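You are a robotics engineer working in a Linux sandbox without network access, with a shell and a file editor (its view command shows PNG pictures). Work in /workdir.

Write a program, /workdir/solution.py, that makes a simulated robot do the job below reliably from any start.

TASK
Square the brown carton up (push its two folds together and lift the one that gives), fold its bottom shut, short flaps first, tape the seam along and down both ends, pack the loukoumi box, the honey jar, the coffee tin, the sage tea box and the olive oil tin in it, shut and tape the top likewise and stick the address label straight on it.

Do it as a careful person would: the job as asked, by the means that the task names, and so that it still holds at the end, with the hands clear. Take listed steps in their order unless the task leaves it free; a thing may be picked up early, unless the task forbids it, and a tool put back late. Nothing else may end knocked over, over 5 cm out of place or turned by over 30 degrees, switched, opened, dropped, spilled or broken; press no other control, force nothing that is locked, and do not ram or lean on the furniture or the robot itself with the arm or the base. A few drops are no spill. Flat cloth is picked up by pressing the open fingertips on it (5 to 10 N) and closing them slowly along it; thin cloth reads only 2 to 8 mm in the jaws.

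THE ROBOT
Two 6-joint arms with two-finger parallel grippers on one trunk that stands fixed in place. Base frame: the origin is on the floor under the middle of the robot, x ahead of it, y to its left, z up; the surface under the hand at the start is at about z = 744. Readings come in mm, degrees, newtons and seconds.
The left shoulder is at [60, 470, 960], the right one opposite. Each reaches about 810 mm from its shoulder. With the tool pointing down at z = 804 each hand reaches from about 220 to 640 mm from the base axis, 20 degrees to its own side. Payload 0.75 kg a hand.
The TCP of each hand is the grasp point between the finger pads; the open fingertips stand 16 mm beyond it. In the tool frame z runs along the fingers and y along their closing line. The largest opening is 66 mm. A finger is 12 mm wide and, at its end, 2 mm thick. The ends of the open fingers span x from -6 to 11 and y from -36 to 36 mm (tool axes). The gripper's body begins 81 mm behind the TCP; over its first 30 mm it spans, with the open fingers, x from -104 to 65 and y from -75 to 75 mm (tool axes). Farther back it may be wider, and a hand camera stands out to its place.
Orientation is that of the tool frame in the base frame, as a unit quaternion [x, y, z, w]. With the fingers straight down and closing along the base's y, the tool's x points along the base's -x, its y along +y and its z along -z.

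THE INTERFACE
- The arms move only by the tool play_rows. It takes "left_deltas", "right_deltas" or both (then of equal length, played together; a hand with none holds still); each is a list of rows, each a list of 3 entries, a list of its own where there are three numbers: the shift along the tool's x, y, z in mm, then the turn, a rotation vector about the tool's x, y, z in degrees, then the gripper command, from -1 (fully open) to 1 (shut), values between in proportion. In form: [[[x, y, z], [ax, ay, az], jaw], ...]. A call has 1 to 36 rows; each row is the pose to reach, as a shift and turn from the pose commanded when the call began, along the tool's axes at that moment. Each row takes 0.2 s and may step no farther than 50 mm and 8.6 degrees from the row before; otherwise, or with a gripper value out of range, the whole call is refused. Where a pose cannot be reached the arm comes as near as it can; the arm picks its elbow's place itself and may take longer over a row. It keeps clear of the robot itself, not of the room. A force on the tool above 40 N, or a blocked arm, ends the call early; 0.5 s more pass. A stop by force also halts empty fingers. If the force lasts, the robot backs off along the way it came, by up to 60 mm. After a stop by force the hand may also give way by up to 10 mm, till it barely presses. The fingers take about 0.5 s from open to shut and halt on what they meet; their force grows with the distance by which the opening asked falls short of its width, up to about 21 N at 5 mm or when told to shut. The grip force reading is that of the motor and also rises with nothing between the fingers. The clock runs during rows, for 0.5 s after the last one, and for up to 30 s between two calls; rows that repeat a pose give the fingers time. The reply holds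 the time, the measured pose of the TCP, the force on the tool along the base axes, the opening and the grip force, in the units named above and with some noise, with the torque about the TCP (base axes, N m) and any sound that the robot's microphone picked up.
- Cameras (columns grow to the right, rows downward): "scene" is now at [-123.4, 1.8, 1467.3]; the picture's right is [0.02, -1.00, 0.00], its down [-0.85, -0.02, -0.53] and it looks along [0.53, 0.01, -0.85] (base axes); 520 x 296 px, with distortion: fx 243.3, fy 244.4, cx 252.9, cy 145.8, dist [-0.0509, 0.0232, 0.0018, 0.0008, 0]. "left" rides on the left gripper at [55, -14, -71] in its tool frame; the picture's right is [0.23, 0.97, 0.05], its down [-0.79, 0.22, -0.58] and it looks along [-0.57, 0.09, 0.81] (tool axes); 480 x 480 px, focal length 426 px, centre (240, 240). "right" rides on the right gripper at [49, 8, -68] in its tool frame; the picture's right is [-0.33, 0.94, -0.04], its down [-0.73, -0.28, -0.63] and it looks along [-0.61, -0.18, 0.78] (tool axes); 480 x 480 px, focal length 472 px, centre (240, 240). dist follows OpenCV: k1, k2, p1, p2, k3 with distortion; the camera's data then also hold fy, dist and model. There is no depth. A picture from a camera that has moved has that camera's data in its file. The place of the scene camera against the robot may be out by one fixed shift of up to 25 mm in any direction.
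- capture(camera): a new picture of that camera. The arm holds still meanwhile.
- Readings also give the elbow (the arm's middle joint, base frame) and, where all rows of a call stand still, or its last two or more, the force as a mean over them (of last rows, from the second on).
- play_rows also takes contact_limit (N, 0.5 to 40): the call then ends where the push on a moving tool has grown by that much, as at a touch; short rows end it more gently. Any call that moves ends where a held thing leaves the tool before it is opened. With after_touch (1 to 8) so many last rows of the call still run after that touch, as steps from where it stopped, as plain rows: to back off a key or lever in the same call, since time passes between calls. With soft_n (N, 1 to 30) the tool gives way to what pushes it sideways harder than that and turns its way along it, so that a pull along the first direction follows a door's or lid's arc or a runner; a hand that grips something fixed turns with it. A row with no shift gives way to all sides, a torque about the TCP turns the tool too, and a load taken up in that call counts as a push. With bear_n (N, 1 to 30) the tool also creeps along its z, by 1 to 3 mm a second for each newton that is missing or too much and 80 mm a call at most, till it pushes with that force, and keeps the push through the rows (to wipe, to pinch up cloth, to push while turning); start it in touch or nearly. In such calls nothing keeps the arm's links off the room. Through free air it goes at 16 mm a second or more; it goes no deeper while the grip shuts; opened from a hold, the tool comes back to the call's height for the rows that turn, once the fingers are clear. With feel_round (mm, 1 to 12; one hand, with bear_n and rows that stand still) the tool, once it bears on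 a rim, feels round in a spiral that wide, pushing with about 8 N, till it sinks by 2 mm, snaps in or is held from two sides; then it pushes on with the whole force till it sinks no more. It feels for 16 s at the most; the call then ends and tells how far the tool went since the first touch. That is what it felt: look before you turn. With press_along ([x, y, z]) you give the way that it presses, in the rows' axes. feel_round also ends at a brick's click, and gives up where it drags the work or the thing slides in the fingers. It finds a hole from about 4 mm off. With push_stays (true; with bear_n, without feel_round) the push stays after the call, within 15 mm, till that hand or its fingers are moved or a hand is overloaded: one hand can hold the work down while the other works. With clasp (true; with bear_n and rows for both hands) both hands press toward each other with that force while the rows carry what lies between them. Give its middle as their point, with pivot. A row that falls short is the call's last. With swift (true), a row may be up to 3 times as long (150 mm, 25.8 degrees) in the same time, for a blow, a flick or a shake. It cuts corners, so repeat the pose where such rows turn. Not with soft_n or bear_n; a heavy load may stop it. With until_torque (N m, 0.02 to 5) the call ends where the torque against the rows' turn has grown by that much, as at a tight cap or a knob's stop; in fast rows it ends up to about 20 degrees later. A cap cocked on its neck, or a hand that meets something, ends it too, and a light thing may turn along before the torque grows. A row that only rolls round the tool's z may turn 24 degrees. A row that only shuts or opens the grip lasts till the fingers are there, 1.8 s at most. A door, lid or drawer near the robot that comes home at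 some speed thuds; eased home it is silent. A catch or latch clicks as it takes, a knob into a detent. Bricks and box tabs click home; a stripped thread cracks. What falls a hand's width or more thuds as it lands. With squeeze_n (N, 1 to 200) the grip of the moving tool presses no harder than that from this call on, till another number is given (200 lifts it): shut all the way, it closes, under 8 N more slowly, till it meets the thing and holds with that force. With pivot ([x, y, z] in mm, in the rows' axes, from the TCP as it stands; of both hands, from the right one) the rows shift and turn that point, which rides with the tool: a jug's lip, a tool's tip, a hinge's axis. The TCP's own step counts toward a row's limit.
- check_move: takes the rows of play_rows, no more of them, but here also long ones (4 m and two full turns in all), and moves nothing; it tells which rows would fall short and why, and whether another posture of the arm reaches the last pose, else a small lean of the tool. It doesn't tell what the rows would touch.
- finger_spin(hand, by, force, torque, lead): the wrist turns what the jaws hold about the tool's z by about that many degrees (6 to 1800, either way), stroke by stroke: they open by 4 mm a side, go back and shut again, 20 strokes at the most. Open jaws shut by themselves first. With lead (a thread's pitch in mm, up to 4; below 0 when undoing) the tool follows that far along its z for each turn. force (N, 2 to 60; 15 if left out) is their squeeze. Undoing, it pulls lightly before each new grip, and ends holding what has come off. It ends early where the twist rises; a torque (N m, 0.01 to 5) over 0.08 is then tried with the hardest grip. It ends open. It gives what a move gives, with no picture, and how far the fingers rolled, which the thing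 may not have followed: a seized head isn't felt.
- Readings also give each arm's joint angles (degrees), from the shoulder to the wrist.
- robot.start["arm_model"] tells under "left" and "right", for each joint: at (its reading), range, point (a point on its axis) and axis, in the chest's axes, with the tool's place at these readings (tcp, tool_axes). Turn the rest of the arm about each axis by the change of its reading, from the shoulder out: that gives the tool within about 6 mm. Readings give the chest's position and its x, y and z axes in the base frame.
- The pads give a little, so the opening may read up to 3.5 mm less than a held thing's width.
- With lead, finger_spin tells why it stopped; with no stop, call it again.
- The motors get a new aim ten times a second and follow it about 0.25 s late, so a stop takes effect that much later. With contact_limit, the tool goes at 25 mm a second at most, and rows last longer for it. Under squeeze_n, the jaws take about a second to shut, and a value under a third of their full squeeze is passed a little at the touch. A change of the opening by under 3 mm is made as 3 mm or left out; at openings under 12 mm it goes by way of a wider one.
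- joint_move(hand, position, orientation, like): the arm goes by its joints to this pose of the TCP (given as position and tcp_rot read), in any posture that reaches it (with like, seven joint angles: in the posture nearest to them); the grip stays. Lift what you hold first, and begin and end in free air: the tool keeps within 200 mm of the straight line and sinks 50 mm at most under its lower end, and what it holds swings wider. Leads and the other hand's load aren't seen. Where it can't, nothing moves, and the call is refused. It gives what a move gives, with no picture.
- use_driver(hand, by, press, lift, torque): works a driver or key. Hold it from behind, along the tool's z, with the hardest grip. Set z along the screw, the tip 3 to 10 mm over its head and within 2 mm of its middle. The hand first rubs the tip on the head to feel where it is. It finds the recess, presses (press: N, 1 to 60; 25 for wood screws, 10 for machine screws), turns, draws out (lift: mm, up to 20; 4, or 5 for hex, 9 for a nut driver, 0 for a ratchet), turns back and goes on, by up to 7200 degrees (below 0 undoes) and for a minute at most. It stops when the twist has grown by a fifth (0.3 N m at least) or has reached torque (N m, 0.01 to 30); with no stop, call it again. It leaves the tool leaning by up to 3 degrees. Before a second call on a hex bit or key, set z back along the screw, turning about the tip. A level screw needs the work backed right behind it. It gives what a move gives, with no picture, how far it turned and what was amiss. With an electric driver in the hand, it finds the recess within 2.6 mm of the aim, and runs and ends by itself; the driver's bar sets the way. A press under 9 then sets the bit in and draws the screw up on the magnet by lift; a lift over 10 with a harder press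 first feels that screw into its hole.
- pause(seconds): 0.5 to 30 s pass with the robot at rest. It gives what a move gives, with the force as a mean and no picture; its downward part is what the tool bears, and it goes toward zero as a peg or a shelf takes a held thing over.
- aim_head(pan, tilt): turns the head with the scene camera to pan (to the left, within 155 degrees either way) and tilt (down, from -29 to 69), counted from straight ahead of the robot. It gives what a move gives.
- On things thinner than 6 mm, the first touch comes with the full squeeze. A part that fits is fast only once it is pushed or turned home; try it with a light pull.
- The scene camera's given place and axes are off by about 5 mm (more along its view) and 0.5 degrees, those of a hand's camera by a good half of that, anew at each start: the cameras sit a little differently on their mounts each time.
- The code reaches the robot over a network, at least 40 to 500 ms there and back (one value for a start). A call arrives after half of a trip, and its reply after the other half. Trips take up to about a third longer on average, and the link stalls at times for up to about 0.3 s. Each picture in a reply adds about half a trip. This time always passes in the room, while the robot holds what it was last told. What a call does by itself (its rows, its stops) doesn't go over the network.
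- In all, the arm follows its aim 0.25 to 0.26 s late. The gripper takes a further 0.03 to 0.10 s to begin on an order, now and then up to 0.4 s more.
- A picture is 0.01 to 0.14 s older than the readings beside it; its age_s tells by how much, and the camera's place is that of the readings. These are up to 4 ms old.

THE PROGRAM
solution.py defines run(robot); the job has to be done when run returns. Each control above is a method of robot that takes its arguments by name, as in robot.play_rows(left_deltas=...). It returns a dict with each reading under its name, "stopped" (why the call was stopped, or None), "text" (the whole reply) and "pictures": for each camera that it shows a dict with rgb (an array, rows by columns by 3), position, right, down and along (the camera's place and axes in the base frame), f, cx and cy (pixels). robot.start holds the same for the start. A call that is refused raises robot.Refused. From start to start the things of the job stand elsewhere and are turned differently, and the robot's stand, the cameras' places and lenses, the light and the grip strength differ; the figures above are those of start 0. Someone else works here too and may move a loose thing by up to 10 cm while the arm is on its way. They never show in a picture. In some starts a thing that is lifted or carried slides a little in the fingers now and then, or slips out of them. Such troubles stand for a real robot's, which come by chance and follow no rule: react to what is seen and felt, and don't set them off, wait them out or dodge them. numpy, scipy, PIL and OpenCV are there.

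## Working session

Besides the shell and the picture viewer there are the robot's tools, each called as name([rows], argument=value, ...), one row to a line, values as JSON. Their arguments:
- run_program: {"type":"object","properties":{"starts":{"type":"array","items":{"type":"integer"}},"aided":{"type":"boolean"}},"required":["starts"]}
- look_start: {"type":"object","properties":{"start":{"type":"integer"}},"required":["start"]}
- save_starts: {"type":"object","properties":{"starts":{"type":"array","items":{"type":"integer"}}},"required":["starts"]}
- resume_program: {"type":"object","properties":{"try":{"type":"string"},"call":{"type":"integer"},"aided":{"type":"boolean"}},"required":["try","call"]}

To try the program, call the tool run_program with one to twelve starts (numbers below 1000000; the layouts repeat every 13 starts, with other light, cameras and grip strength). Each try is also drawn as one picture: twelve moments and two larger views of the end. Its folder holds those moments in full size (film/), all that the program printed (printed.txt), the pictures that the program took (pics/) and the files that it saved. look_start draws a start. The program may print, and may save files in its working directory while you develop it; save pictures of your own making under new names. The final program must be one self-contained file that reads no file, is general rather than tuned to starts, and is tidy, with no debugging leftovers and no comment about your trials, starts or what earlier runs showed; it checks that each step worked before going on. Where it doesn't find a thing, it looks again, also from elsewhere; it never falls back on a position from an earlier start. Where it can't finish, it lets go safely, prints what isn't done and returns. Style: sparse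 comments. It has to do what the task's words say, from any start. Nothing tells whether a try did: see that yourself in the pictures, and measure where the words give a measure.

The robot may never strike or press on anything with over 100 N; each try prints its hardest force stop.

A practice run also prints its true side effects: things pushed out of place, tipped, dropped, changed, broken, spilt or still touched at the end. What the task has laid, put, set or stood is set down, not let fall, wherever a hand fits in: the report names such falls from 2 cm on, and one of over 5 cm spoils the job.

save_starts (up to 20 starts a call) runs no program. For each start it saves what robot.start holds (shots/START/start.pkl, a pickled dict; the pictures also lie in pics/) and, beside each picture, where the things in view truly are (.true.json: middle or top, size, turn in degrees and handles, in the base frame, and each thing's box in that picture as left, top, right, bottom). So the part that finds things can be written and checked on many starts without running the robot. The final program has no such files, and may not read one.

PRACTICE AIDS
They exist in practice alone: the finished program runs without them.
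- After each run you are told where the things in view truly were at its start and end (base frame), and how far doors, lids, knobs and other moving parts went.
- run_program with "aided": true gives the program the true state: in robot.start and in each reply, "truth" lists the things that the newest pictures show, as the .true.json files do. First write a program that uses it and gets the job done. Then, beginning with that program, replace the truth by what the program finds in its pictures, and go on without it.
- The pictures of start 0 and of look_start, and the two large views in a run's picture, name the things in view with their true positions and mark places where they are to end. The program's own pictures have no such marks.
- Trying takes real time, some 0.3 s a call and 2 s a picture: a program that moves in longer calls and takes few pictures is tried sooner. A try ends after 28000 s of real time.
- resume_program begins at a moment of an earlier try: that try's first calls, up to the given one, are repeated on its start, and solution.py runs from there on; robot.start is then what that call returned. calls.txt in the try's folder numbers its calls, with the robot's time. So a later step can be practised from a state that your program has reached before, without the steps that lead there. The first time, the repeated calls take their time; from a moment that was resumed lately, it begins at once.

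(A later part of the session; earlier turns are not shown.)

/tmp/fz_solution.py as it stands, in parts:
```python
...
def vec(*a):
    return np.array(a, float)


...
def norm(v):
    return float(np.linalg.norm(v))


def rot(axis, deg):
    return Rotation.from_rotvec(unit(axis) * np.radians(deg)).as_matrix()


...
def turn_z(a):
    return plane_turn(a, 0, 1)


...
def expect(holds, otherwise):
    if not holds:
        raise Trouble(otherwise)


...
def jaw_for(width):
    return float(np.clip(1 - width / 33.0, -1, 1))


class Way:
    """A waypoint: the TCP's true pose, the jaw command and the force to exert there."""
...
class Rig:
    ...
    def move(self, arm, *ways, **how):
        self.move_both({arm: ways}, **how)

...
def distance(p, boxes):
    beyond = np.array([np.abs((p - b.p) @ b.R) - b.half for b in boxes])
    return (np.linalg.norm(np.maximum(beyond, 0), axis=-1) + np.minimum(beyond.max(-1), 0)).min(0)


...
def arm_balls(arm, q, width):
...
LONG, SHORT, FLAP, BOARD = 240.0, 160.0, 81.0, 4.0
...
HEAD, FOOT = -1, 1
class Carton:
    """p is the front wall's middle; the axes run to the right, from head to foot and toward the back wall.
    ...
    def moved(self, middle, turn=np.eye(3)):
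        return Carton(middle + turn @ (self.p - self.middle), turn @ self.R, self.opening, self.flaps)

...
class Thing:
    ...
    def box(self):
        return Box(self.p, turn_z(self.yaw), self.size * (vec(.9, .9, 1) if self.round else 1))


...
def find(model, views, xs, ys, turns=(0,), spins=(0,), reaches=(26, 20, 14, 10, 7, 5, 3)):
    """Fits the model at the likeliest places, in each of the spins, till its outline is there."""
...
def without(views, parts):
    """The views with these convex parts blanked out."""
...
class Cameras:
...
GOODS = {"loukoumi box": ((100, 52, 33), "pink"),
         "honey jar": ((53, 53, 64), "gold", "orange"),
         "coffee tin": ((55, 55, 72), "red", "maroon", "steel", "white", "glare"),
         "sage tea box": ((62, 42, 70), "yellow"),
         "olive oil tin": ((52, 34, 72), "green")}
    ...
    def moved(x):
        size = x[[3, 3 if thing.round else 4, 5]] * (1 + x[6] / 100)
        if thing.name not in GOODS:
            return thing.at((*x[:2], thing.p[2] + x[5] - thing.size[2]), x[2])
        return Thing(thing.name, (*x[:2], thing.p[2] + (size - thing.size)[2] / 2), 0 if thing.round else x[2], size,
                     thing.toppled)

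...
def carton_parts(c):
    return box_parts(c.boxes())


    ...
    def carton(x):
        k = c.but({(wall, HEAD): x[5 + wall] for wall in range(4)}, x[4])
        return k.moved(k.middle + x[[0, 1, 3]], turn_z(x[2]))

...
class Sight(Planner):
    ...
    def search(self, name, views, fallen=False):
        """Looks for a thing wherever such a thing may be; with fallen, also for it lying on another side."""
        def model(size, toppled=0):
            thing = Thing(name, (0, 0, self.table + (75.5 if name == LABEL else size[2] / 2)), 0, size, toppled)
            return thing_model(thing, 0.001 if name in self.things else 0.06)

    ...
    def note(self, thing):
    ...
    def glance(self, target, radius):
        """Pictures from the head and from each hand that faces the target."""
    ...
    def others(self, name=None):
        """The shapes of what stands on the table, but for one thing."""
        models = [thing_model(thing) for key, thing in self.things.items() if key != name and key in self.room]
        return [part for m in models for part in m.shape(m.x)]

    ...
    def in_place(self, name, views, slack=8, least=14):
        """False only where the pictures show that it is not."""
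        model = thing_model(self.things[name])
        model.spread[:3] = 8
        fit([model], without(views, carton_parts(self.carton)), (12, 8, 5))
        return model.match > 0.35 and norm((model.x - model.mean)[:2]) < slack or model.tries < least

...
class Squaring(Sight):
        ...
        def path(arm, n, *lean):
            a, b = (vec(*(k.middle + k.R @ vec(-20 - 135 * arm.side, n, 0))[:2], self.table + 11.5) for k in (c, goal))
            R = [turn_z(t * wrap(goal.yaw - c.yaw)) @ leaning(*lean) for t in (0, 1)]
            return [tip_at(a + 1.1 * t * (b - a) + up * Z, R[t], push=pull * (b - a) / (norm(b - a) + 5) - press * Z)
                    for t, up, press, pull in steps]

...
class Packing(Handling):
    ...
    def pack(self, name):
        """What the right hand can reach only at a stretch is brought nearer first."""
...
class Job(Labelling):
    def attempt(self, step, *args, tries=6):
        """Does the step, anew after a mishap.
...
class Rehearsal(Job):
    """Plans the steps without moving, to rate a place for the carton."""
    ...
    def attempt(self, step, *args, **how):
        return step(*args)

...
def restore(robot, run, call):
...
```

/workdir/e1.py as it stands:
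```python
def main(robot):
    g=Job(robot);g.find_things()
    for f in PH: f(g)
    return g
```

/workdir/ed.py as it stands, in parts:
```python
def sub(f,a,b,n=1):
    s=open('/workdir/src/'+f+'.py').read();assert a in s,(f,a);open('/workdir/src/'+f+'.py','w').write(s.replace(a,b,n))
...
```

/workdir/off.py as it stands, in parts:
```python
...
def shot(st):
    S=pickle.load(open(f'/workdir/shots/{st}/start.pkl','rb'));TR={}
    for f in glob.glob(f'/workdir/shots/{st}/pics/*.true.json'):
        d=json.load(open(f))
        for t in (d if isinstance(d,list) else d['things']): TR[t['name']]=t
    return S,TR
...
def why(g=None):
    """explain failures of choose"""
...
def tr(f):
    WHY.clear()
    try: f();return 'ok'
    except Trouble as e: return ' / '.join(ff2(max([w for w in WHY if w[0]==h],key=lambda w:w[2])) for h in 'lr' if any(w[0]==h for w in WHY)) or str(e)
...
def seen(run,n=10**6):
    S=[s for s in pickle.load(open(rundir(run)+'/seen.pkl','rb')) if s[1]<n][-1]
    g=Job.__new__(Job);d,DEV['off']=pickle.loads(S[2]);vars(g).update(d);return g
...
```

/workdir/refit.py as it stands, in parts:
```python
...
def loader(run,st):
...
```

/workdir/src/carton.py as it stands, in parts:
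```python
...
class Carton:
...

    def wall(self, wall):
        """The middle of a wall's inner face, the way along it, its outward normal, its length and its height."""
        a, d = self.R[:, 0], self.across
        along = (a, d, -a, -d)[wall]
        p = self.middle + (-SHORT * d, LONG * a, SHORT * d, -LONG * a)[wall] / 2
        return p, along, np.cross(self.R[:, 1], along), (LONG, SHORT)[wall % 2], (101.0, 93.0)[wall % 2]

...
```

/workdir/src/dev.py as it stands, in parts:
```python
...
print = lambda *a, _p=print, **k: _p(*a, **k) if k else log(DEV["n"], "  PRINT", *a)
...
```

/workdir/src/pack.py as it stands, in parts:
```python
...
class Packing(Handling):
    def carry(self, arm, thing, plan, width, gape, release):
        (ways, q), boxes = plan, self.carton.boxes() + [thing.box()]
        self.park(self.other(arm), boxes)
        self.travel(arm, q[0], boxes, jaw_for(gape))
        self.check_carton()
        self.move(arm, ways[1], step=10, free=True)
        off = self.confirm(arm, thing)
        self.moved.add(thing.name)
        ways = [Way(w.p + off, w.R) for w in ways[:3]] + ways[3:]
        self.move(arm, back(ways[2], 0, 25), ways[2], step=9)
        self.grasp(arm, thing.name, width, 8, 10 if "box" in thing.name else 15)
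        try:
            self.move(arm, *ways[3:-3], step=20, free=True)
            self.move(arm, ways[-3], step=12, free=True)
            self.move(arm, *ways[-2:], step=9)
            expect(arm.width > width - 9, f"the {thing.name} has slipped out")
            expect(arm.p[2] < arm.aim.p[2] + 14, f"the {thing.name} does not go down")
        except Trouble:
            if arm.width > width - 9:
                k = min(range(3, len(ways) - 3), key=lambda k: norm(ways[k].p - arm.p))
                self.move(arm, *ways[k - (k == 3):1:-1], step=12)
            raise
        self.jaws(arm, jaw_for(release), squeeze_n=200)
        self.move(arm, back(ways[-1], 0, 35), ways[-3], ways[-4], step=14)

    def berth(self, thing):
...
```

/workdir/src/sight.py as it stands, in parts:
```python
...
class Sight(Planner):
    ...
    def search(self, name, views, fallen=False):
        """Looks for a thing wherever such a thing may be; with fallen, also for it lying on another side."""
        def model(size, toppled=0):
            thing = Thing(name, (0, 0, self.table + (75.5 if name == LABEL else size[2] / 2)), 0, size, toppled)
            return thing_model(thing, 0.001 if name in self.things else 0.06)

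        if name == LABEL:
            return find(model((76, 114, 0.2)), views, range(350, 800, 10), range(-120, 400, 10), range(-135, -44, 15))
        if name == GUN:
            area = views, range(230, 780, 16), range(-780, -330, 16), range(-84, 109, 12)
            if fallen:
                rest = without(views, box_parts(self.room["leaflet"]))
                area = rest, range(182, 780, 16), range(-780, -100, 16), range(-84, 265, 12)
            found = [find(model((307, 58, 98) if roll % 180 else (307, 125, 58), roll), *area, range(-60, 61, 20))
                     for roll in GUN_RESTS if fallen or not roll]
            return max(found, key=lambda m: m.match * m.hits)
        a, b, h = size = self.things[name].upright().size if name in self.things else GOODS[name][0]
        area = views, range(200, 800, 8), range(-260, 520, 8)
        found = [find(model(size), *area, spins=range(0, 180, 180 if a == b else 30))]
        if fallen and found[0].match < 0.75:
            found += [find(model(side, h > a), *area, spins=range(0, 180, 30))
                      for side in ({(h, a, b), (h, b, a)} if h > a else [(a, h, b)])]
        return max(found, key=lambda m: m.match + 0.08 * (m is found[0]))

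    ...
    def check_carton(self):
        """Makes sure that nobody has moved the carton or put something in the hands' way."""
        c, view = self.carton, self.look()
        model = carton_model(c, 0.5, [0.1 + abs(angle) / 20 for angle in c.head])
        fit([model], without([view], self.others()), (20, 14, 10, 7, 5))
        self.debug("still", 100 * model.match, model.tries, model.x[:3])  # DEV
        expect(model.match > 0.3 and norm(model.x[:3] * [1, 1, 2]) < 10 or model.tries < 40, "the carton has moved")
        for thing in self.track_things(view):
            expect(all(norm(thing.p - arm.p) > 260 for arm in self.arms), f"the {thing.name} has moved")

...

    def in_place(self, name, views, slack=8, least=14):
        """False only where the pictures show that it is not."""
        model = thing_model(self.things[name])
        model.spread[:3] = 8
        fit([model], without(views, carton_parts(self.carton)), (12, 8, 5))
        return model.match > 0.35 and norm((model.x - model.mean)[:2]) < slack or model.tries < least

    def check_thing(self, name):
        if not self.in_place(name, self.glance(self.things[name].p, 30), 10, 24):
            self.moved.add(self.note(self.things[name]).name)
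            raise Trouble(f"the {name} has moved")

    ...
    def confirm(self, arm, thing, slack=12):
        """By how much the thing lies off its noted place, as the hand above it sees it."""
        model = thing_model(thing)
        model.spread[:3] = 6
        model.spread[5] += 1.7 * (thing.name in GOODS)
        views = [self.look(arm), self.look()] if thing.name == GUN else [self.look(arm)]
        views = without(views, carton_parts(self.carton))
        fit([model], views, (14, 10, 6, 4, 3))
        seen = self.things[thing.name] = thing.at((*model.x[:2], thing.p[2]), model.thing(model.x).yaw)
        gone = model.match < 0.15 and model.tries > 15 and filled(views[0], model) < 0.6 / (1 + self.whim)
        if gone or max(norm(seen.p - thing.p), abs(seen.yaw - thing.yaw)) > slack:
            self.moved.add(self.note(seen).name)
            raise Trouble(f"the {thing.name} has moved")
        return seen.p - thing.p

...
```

View /workdir/v/a.png

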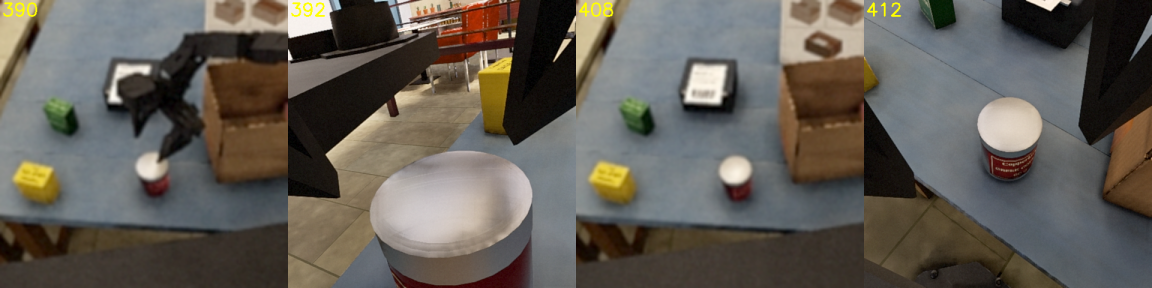

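```bash
cd /workdir && python3 - <<'E'
from ed import *
sub('sight','''            found += [find(model(side, h > a), *area, spins=range(0, 180, 30))
                      for side in ({(h, a, b), (h, b, a)} if h > a else [(a, h, b)])]
''','''            found += [find(model(side, side[0] != a), *area, spins=range(0, 180, 30))
                      for side in ({(h, a, b), (h, b, a)} if h > a else [(a, h, b), (*sorted((b, h)), a)])]
''')
sub('sight','''        expect(model.match > 0.3 and norm(model.x[:3] * [1, 1, 2]) < 10 or model.tries < 40, "the carton has moved")
''','''        stayed = model.match > 0.3 - 0.03 * self.whim and norm(model.x[:3] * [0.7, 1, 2]) < 10 + 3 * self.whim
        expect(stayed or model.tries < 40, "the carton has moved")
''')
sub('sight','''        return model.match > 0.35 and norm((model.x - model.mean)[:2]) < slack or model.tries < least
''','''        return model.match > match and norm((model.x - model.mean)[:2]) < slack or model.tries < least
''')
sub('sight','def in_place(self, name, views, slack=8, least=14):','def in_place(self, name, views, slack=8, match=0.35, least=14):')
sub('sight','self.glance(self.things[name].p, 30), 10, 24):','self.glance(self.things[name].p, 30), 10 + self.whim, 0.35 - 0.05 * self.whim, 24):')
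sub('sight','abs(seen.yaw - thing.yaw)) > slack:','abs(seen.yaw - thing.yaw)) > slack + self.whim:')
sub('pack','''            self.move(arm, *ways[3:-3], step=20, free=True)
            self.move(arm, ways[-3], step=12, free=True)
            self.move(arm, *ways[-2:], step=9)
            expect(arm.width > width - 9, f"the {thing.name} has slipped out")
''','''            for stretch, step in (ways[3:-3], 20), (ways[-3:-2], 12), (ways[-2:], 9):
                self.move(arm, *stretch, step=step, free=step > 9)
                expect(arm.width > width - 9, f"the {thing.name} has slipped out")
''')
sub('pack','''                self.move(arm, *ways[k - (k == 3):1:-1], step=12)
            raise
''','''                self.move(arm, *ways[k - (k == 3):1:-1], step=12)
            if not self.carton.holds(arm.tip):
                raise
            print(f"The {thing.name} has slipped into the carton.")
''')
sub('carton','''    def wall(self, wall):
''','''    def holds(self, p):
        return (np.abs((p - self.middle) @ self.R) < (LONG / 2, FLAP, SHORT / 2)).all()

    def wall(self, wall):
''')
E
cat e3.py; sed -n '120,178p' src/dev.py; cat fz2.py
```

```text
def adopt(robot,run,call):
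    g=restore(robot,run,call)
    for a in g.arms: a.aim,a.aim_q,a.adrift,a.sent=Way(a.p,a.R,jaw_for(a.width)),a.true_q,True,a.told
    return g
def main(robot):
    g=adopt(robot,'142_start227',118);g.carton=g.carton.but({(LEFT,HEAD):36},81);first=[1]
    def step():
        if first: first.pop();raise Trouble('test')
        g.square_up()
    g.attempt(step)
    return g
        if not seed: vars(g).update(pickle.load(open(f"/workdir/cal/g{os.environ['ST']}.pkl", "rb")))
        else:
            r = np.random.default_rng(int(seed)); F = open("/workdir/cal/fuzz.txt").read().split(); f = F[int(seed) % len(F)]
            v = pickle.loads(pickle.load(open(f, "rb"))[61])[0]; w = pickle.loads(pickle.load(open(r.choice(F), "rb"))[61])[0]
            vars(g).update(v, left=w["left"], right=w["right"], arms=w["arms"])
            name = r.choice([*GOODS, *GOODS, GUN]); t = g.things[name]; del g.room[name]
            for _ in range(200):
                p = t.p + r.uniform(70, 100) * turn_z(r.uniform(0, 360))[:, 0]
                if min(g.room_at(p), distance(p, g.carton.boxes())) > min(t.size[0], 220) / 2 + 15: break
            else: p = t.p
            g.note(t.at(p, t.yaw + r.uniform(-20, 20) * (not t.round))); log("FUZZ", f.split("/")[-2], name, ff(t.p[:2]), "to", ff(p[:2]))
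            for a in g.arms: g.robot.put(a.name, *a.sent, np.insert(a.q, 2, 0).tolist())
        for a in g.arms:
            if a.sent is None: a.read(g.robot.start); a.adrift, a.sent = True, a.told
        [g.park(a) for a in g.arms]
    Sight.survey = dry_survey
else:
    for k, f in dict(see_carton=after_carton, find_carton=after_carton, see_thing=after_thing, confirm=after_confirm, see_gun=after_gun).items(): wrapped(Sight, k, f)
for k, f in dict(survey=after_survey, drag=None, unfold=None, lock=None, stand_up=None, lay_over=None, slide=None, pack=inside, bring_near=None, stand_again=None, draw_out=None, push_out=None, fold_left_flap=None,
                 fold_flaps=None, square_up=None, at_best_spot=None, shut=None, tape_other_end=None, fill=None, address=None, lay_strip=None, take_label=None, lay_label=None, seek=None, let_go=None).items(): wrapped(Job, k, f, True)
_choose, _travel = Planner.choose, Planner.travel
def dev_choose(self, arm, options, *a, **k):
    w, q = _choose(self, arm, options, *a, **k); z = w[-1].R[:, 2]
    if real(self): DEV[tuple(q[0])] = ("   chose", arm.name[0], options.index(w), "of", len(options), "score %.1f gap %.1f" % self.rating, "tilt %.0f toward %.0f" % (np.degrees(np.arccos(min(1, -z[2]))), heading(z)), q[-1].round())
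    return w, q
def dev_travel(self, arm, goal, *a, **k):
    if tuple(goal) in DEV: log(*DEV.pop(tuple(goal)))
    _travel(self, arm, goal, *a, **k)
Planner.choose, Planner.travel = dev_choose, dev_travel
_play = Rig.play
def dev_play(self, rows, options):
    n = DEV.get("slow")
    if not n or sys._getframe(1).f_code.co_name == "travel": return _play(self, rows, options)
    for k in range(0, len(next(iter(rows.values()))) - 1, n):
        _play(self, {a: r[k:k + n + 1] for a, r in rows.items()}, options); spy(self)
        for a in DEV.get("cams", ""): self.look(self.left if a == "l" else self.right)
Rig.play = dev_play
import sys, types
for _k in (Arm, Way, Box, Carton, Thing, Cameras):
    _k.__module__ = "off"; setattr(sys.modules.setdefault("off", types.ModuleType("off")), _k.__name__, _k)
def restore(robot, run, call):
    d = glob.glob(f"/workdir/runs/{run}")[0]; g = Job.__new__(Job); g.gun_home = None
    STATES.update({k: v for k, v in pickle.load(open(d + "/states.pkl", "rb")).items() if k <= call})
    v, DEV["off"] = pickle.loads(STATES[call]); vars(g).update(v, robot=robot); DEV["n"] = DEV["moved"] = call
    for a in g.arms:
        if DRY: robot.put(a.name, *a.sent, np.insert(a.q, 2, 0).tolist())
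        else: a.read(robot.start)
        if a.sent is None: a.adrift, a.sent = True, a.told
    if "tints" not in v: g.tints = {h: (b, np.zeros(3, np.float32)) for h, b in g.blue.items()}
    TRUTH["x"] = dict(n=-1)
    return g
print = lambda *a, _p=print, **k: _p(*a, **k) if k else log(DEV["n"], "  PRINT", *a)
def run(robot):
    try:
        g = main(robot)
        STATES[DEV["n"]] = state(g); log(f"== {DEV['n']} end {time.time() - DEV['t0']:.0f}s")
    except Exception:
        e = traceback.format_exc().split("\n"); log("FAIL " + " > ".join(k for k in (l.split(" in ")[-1] for l in e if l.startswith("  File")) if k not in "run main <lambda> new at_best_spot dev_play dev_check move_both <genexpr> dev_choose dev_travel".split()), e[-2])
    for k, v in dict(rec=REC, views=VIEWS, states=STATES, seen=SEEN).items(): pickle.dump(v, open(k + ".pkl", "wb"))
from off import *
import time
F=open("/workdir/cal/fuzz.txt").read().split();ST=[pickle.load(open(f,'rb'))[61] for f in F];TRACE=[]
for k in 'push_out draw_out fill'.split():
    def w(k=k,old=getattr(Job,k)):
        def f(s,*a): TRACE.append(k[0]);return old(s,*a)
        setattr(Job,k,f)
    w()
def case(seed):
    r=np.random.default_rng(seed);n=0
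    while True:
        i=r.integers(len(F));g=Job.__new__(Job);vars(g).update(pickle.loads(ST[i])[0]);g.gun_home=None
        name=r.choice([*GOODS]);t=g.things[name];del g.room[name]
        p=t.p+r.uniform(50,100)*turn_z(r.uniform(0,360))[:,0];k=t.at(p,t.yaw);gap=distance(k.box().rim(),g.obstacles()).min()
        if gap<3 or distance(k.box().rim()*[1,1,0]+g.table*Z,g.carton.boxes()).min()<3 or g.table_at(p)<30: continue
        n+=1
        if gap<22: g.note(k);break
    c=Carton(vec(0,0,0),turn_z(-92)@rot(X,-90),90,{(w,e):90*(e==FOOT) for w in range(4) for e in (HEAD,FOOT)});g.carton=c.moved(vec(420,-230,g.table+52.5))
    return g,name,f"{seed} n{n} {F[i].split('/')[-2]} {name[:4]} {ff(p[:2])} gap {gap:.0f}"
if __name__=='__main__':
  for seed in range(int(sys.argv[1]),int(sys.argv[2])):
    g,name,s=case(seed);TRACE.clear();t0=time.time()
    def steps(job,spot):
        if job is g: return
        TRACE.append('|');job.carton=job.carton.moved(vec(*spot[:2],job.table+52.5))
        for k in GOODS:
            if k==name: return job.pack(k)
            del job.room[k]
    g.attempt=lambda f,*a:f(*a);g.lenience=g.whim=0
    try: g.at_best_spot(steps,(420,-230),1);res='ok'
    except Trouble: res='FAIL'
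    print(s,res,''.join(TRACE),'%.0fs'%(time.time()-t0),flush=True)
```

```bash
cd /workdir && grep -n "def state" -A6 src/dev.py; sed -n '372,377p' runs/148_start244/calls.txt; cat > t4.py <<'E'
from refit import *
import off
g,V,ld=loader(148,244)
TR=shot(244)[1];o=np.mean([g.things[k].p-TR[k]['centre'] for k in GOODS],0);print(o,g.table)
c=Carton(vec(0,0,0),turn_z(-94)@rot(X,-90),90,{(w,e):90*(e==FOOT) for w in range(4) for e in (HEAD,FOOT)});g.carton=c.moved(vec(494+o[0],-223+o[1],g.table+52.5))
F=sorted(glob.glob('runs/148_start244/pics/*.png'),key=lambda f:int(os.path.basename(f).split('_')[0]))[3:]
C=[int(l.split()[0]) for l in open('runs/148_start244/calls.txt') if l.split()[-1]=='capture'];P={c:int(os.path.basename(f).split('_')[0]) for c,f in zip(C,F)}
vs=[ld(P[n]) for n in (378,380,382)]
N='loukoumi box'
for use in (without(vs[:1],g.others(N)),vs):
    m=g.search(N,without(use,carton_parts(g.carton)),True);t=m.thing(m.x);print(m.match,t.p-o,t.yaw,t.size,t.toppled)
for k in ('tour','call','park','jump'): del vars(g)[k]
g.mishaps=[];g.lenience=g.whim=0
d={k:v for k,v in vars(g).items() if k not in('robot','sights')};d['sights']=[]
pickle.dump({374:pickle.dumps((d,o))},open('runs/148_start244/states.pkl','wb'))
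why()
r=Rehearsal(g,g.carton);r.note(t);old=Job.carry
def carry(s,arm,thing,plan,*a):
    print(arm.name,thing.size,plan[0][2].p,plan[0][2].R[:,2],plan[0][2].R[:,0],plan[0][-1].p,plan[0][-1].R[:,2],s.rating)
    cs,rs,l=arm_balls(arm,plan[1][2],66);dd=distance(cs,[thing.box()])-rs;print('gap',dd[l>60].min(),dd.min());old(s,arm,thing,plan,*a)
Job.carry=carry
print(tr(lambda:r.pack(N)))
E
python3 t4.py; grep -n "def mine" -A3 src/dev.py; grep -n '"off"' src/dev.py | head -3
```

```text
62:def state(g): return pickle.dumps(({k: v for k, v in vars(g).items() if k != "robot"} | dict(sights=[]), DEV["off"]))
63-def real(g): return not isinstance(g, Rehearsal)
64-def wrapped(cls, name, after=None, keep=False):
65-    old = getattr(cls, name)
66-    def new(g, *a, **k):
67-        if not real(g): return old(g, *a, **k)
68-        n = DEV["n"]
372 903.7 s play_rows
373 905.2 s play_rows
374 910.8 s play_rows
375 910.9 s capture
376 913.6 s capture
377 913.9 s capture
[-1.2 -0.2  3. ] 746.1903510548082
0.8205128205128205 [385.8  34.4 797.1] 69.5396873962334 [ 35.9  56.5 108. ] True
0.9655172413793104 [386.5  34.5 797.1] 68.36052580956343 [ 35.8  56.5 107.9] True
left [ 35.8  56.5 107.9] [389.7  45.5 800.2] [-0.2 -0.5 -0.8] [-0.3 -0.8  0.6] [390.   25.  776.1] [ 0.8  0.3 -0.6] (np.float64(-29.974833344412836), np.float64(2.658079147338867))
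gap 11.112651937212497 4.868654863649935
right [107.9  56.5  35.8] [390.   25.  775.1] [ 0.5  0.2 -0.9] [-0.8 -0.3 -0.5] [ 505.4 -295.9  788.4] [ 0.4 -0.4 -0.8] (np.float64(-2.2904538877331584), np.float64(32.20646291003561))
gap 20.553412277771205 4.868654863649949
ok
51:def mine(p):
52-    return vec(*p) if DEV["off"] is None else DEV["off"][0] @ p + DEV["off"][1]
53-def tell(c):
54-    if c is None: return "-"
52:    return vec(*p) if DEV["off"] is None else DEV["off"][0] @ p + DEV["off"][1]
62:def state(g): return pickle.dumps(({k: v for k, v in vars(g).items() if k != "robot"} | dict(sights=[]), DEV["off"]))
86:        DEV["off"] = R, w.mean(0) - R @ m.mean(0); log("   found", len(k), "off", ff((w - m).mean(0)), "worst", ff(np.abs(w - m @ R.T - DEV["off"][1]).max(0)), "C", diff(g.carton, true_carton(g.carton, TRUTH)))
```

```bash
cd /workdir && sed -i 's/pickle.dumps((d,o))/pickle.dumps((d,(np.eye(3),o)))/' t4.py && python3 t4.py >/dev/null; cat > e5.py <<'E'
def main(robot):
    g=restore(robot,'148_start244',374)
    for a in g.arms: a.aim,a.aim_q,a.adrift,a.sent=Way(a.p,a.R,jaw_for(a.width)),a.true_q,True,a.told
    spot=g.carton.middle;g.moved.add('loukoumi box')
    for name in GOODS:
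        g.attempt(g.pack_at,spot,name)
    return g
E
./mk e5.py
```

```text
(no output)
```

resume_program(try="148_start244", call=374, aided=true)

```text
start 244: the program ran to its end; ended at 1243 s after 151 calls; force stops 0; side effects: none; picture: runs/150_start244/film.png
truly, at the start (base frame, mm): brown carton middle [498.0, -147.0, 745.0], turned -95.0 degrees; loukoumi box middle [347.0, 160.0, 761.0], turned 122.0 degrees; brown carton inside top [454.0, -144.0, 827.0], turned -95.0 degrees; honey jar middle [489.0, 50.0, 773.0], turned -56.0 degrees; coffee tin middle [473.0, 127.0, 780.0], turned 110.0 degrees; sage tea box middle [418.0, 274.0, 780.0], turned 180.0 degrees; olive oil tin middle [611.0, 225.0, 780.0], turned -10.0 degrees; address label middle [663.0, 129.0, 818.0], turned -106.0 degrees; brown carton left bottom flap middle [415.0, -100.0, 752.0], turned to 0.0 degrees (shut 90.0, open 0.0); brown carton front bottom flap middle [407.0, -139.0, 745.0], turned to 0.0 degrees (shut 90.0, open 0.0); brown carton back bottom flap middle [393.0, -299.0, 754.0], turned to 0.0 degrees (shut 90.0, open 0.0); brown carton left wall middle [502.0, -107.0, 752.0], turned to 2.0 degrees (shut 90.0, open 0.0); brown carton back wall middle [484.0, -307.0, 754.0], turned to 178.0 degrees (shut 90.0, open 0.0); label feeder middle [688.0, 122.0, 781.0], turned -106.0 degrees
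truly, at the end (base frame, mm): brown carton middle [401.0, -234.0, 795.0], turned 91.0 degrees; loukoumi box middle [499.0, -304.0, 769.0], turned 166.0 degrees; sage tea box middle [516.0, -242.0, 784.0], turned 1.0 degrees; olive oil tin middle [517.0, -172.0, 787.0], turned 34.0 degrees; address label middle [663.0, 129.0, 818.0], turned -106.0 degrees; brown carton back top flap middle [563.0, -225.0, 887.0], turned to 1.4 degrees (shut 90.0, open 0.0); brown carton right top flap middle [480.0, -108.0, 883.0], turned to -0.0 degrees (shut 90.0, open 0.0); brown carton front top flap middle [400.0, -234.0, 887.0], turned to -1.5 degrees (shut 90.0, open 0.0); brown carton left top flap middle [485.0, -353.0, 883.0], turned to -1.4 degrees (shut 90.0, open 0.0); brown carton back wall middle [564.0, -225.0, 795.0], turned to 92.4 degrees (shut 90.0, open 0.0); brown carton right wall middle [481.0, -108.0, 795.0], turned to 87.6 degrees (shut 90.0, open 0.0); brown carton left wall middle [485.0, -352.0, 795.0], turned to 87.6 degrees (shut 90.0, open 0.0); leaflet middle [791.0, -186.0, 876.0], turned -93.0 degrees; notched rail middle [383.0, 711.0, 777.0], turned -26.0 degrees; notched rail middle [400.0, 744.0, 777.0], turned -26.0 degrees; slotted rack middle [400.0, 744.0, 753.0], turned -26.0 degrees
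truly, parts that move: brown carton left bottom flap turns from 90 (shut) to 0 (open) degrees: 0 at the start, 0 to 117.9 on the way, 89.9 at the end; brown carton front bottom flap turns from 90 (shut) to 0 (open) degrees: 0 at the start, -4 to 90.3 on the way, 90.2 at the end; brown carton back bottom flap turns from 90 (shut) to 0 (open) degrees: 0 at the start, -6.7 to 90.3 on the way, 90.2 at the end; brown carton left wall turns from 90 (shut) to 0 (open) degrees: 2 at the start, 2 to 99.8 on the way, 87.6 at the end; brown carton back wall turns from 90 (shut) to 0 (open) degrees: 178 at the start, 80.2 to 178 on the way, 92.4 at the end; brown carton back top flap turns from 90 (shut) to 0 (open) degrees: 0 at the start, -12 to 6 on the way, 1.4 at the end; brown carton left top flap turns from 90 (shut) to 0 (open) degrees: 0 at the start, -1.4 to 0 on the way, -1.4 at the end; brown carton front top flap turns from 90 (shut) to 0 (open) degrees: 0 at the start, -1.5 to 6.2 on the way, -1.5 at the end
```

```bash
cd /workdir; ./lg 150:244 | grep -E "==|PRINT|TROUB| T |conf|!!| in |still" | cut -c1-200 | head -60; ./mk e1.py && ./fuzz 42 43; ./mkf; awk 'length>120' solution.py; cp solution.py final_151.py
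```

```text
== 375 pack loukoumi box 891s
== 375 seek loukoumi box 891s
 T 382 loukoumi box 386 34 800 toppled 36 56 108 y68 0.66/38 0.93/173 None
== 382 stand_again 903s
 dbg still 73 263 0 1 0
 conf 386 1 0 0 0.97/98 true 0 0 -1
== 393 seek loukoumi box 931s
 T 400 loukoumi box 390 24 764 0.89/43 0.94/201 None
 dbg still 61 154 1 3 1
 conf 405 1 0 0 0.97/100 true -1 0 0
 in lou(74 15) y75 t180 z4
== 414 pack honey jar 979s
 T 415 honey jar 488 50 776 0.53/33 err 0 0 0 tilt 0
== 415 bring_near 980s
 dbg still 84 240 0 0 0
 conf 420 -2 1 0 0.86/94 true 0 0 0
 T 429 honey jar 390 0 776 0.68/35 err -1 1 0 tilt 0
 dbg still 79 152 0 0 0
 conf 433 0 -2 0 0.94/78 true 1 -1 0
 in lou(74 15) y75 t180 z4 hon(-73 -44) y-26 t0 z4
== 442 pack coffee tin 1042s
 T 443 coffee tin 472 127 783 0.73/38 err 0 0 0 tilt 0
== 443 bring_near 1043s
 dbg still 82 245 0 0 0
 conf 448 -1 0 0 0.83/93 true 0 0 0
 T 457 coffee tin 390 25 783 0.76/39 err 0 -1 0 tilt 0
 dbg still 95 147 0 0 0
 conf 461 0 1 0 0.76/76 true 0 1 0
 in lou(75 15) y75 t180 z4 cof(7 -45) y47 t0 z1
== 470 pack sage tea box 1104s
 T 471 sage tea box 416 274 783 0.86/47 err 0 0 0 tilt 0
== 471 bring_near 1105s
 dbg still 83 239 0 0 0
 conf 476 -1 0 0 0.97/97 true 0 0 0
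 T 485 sage tea box 390 0 783 0.82/47 err 0 0 0 tilt 0
 dbg still 94 139 0 0 0
 conf 489 -1 0 0 0.96/87 true 0 0 0
 in lou(75 15) y75 t180 z4 sag(13 33) y-90 t0 z1
== 498 pack olive oil tin 1169s
 T 499 olive oil tin 610 225 783 0.85/36 err 0 0 0 tilt 0
== 499 bring_near 1170s
 dbg still 83 241 0 0 0
 conf 504 -2 0 0 0.96/82 true 0 0 0
 T 513 olive oil tin 390 0 783 0.85/38 err -2 0 0 tilt 0
 dbg still 82 163 0 1 0
 conf 517 1 0 0 0.96/76 true 2 0 0
 in lou(75 15) y75 t180 z4 sag(13 33) y-90 t0 z1 oli(-57 35) y-57 t0 z4
== 525 end 1232s
2735 solution.py
```

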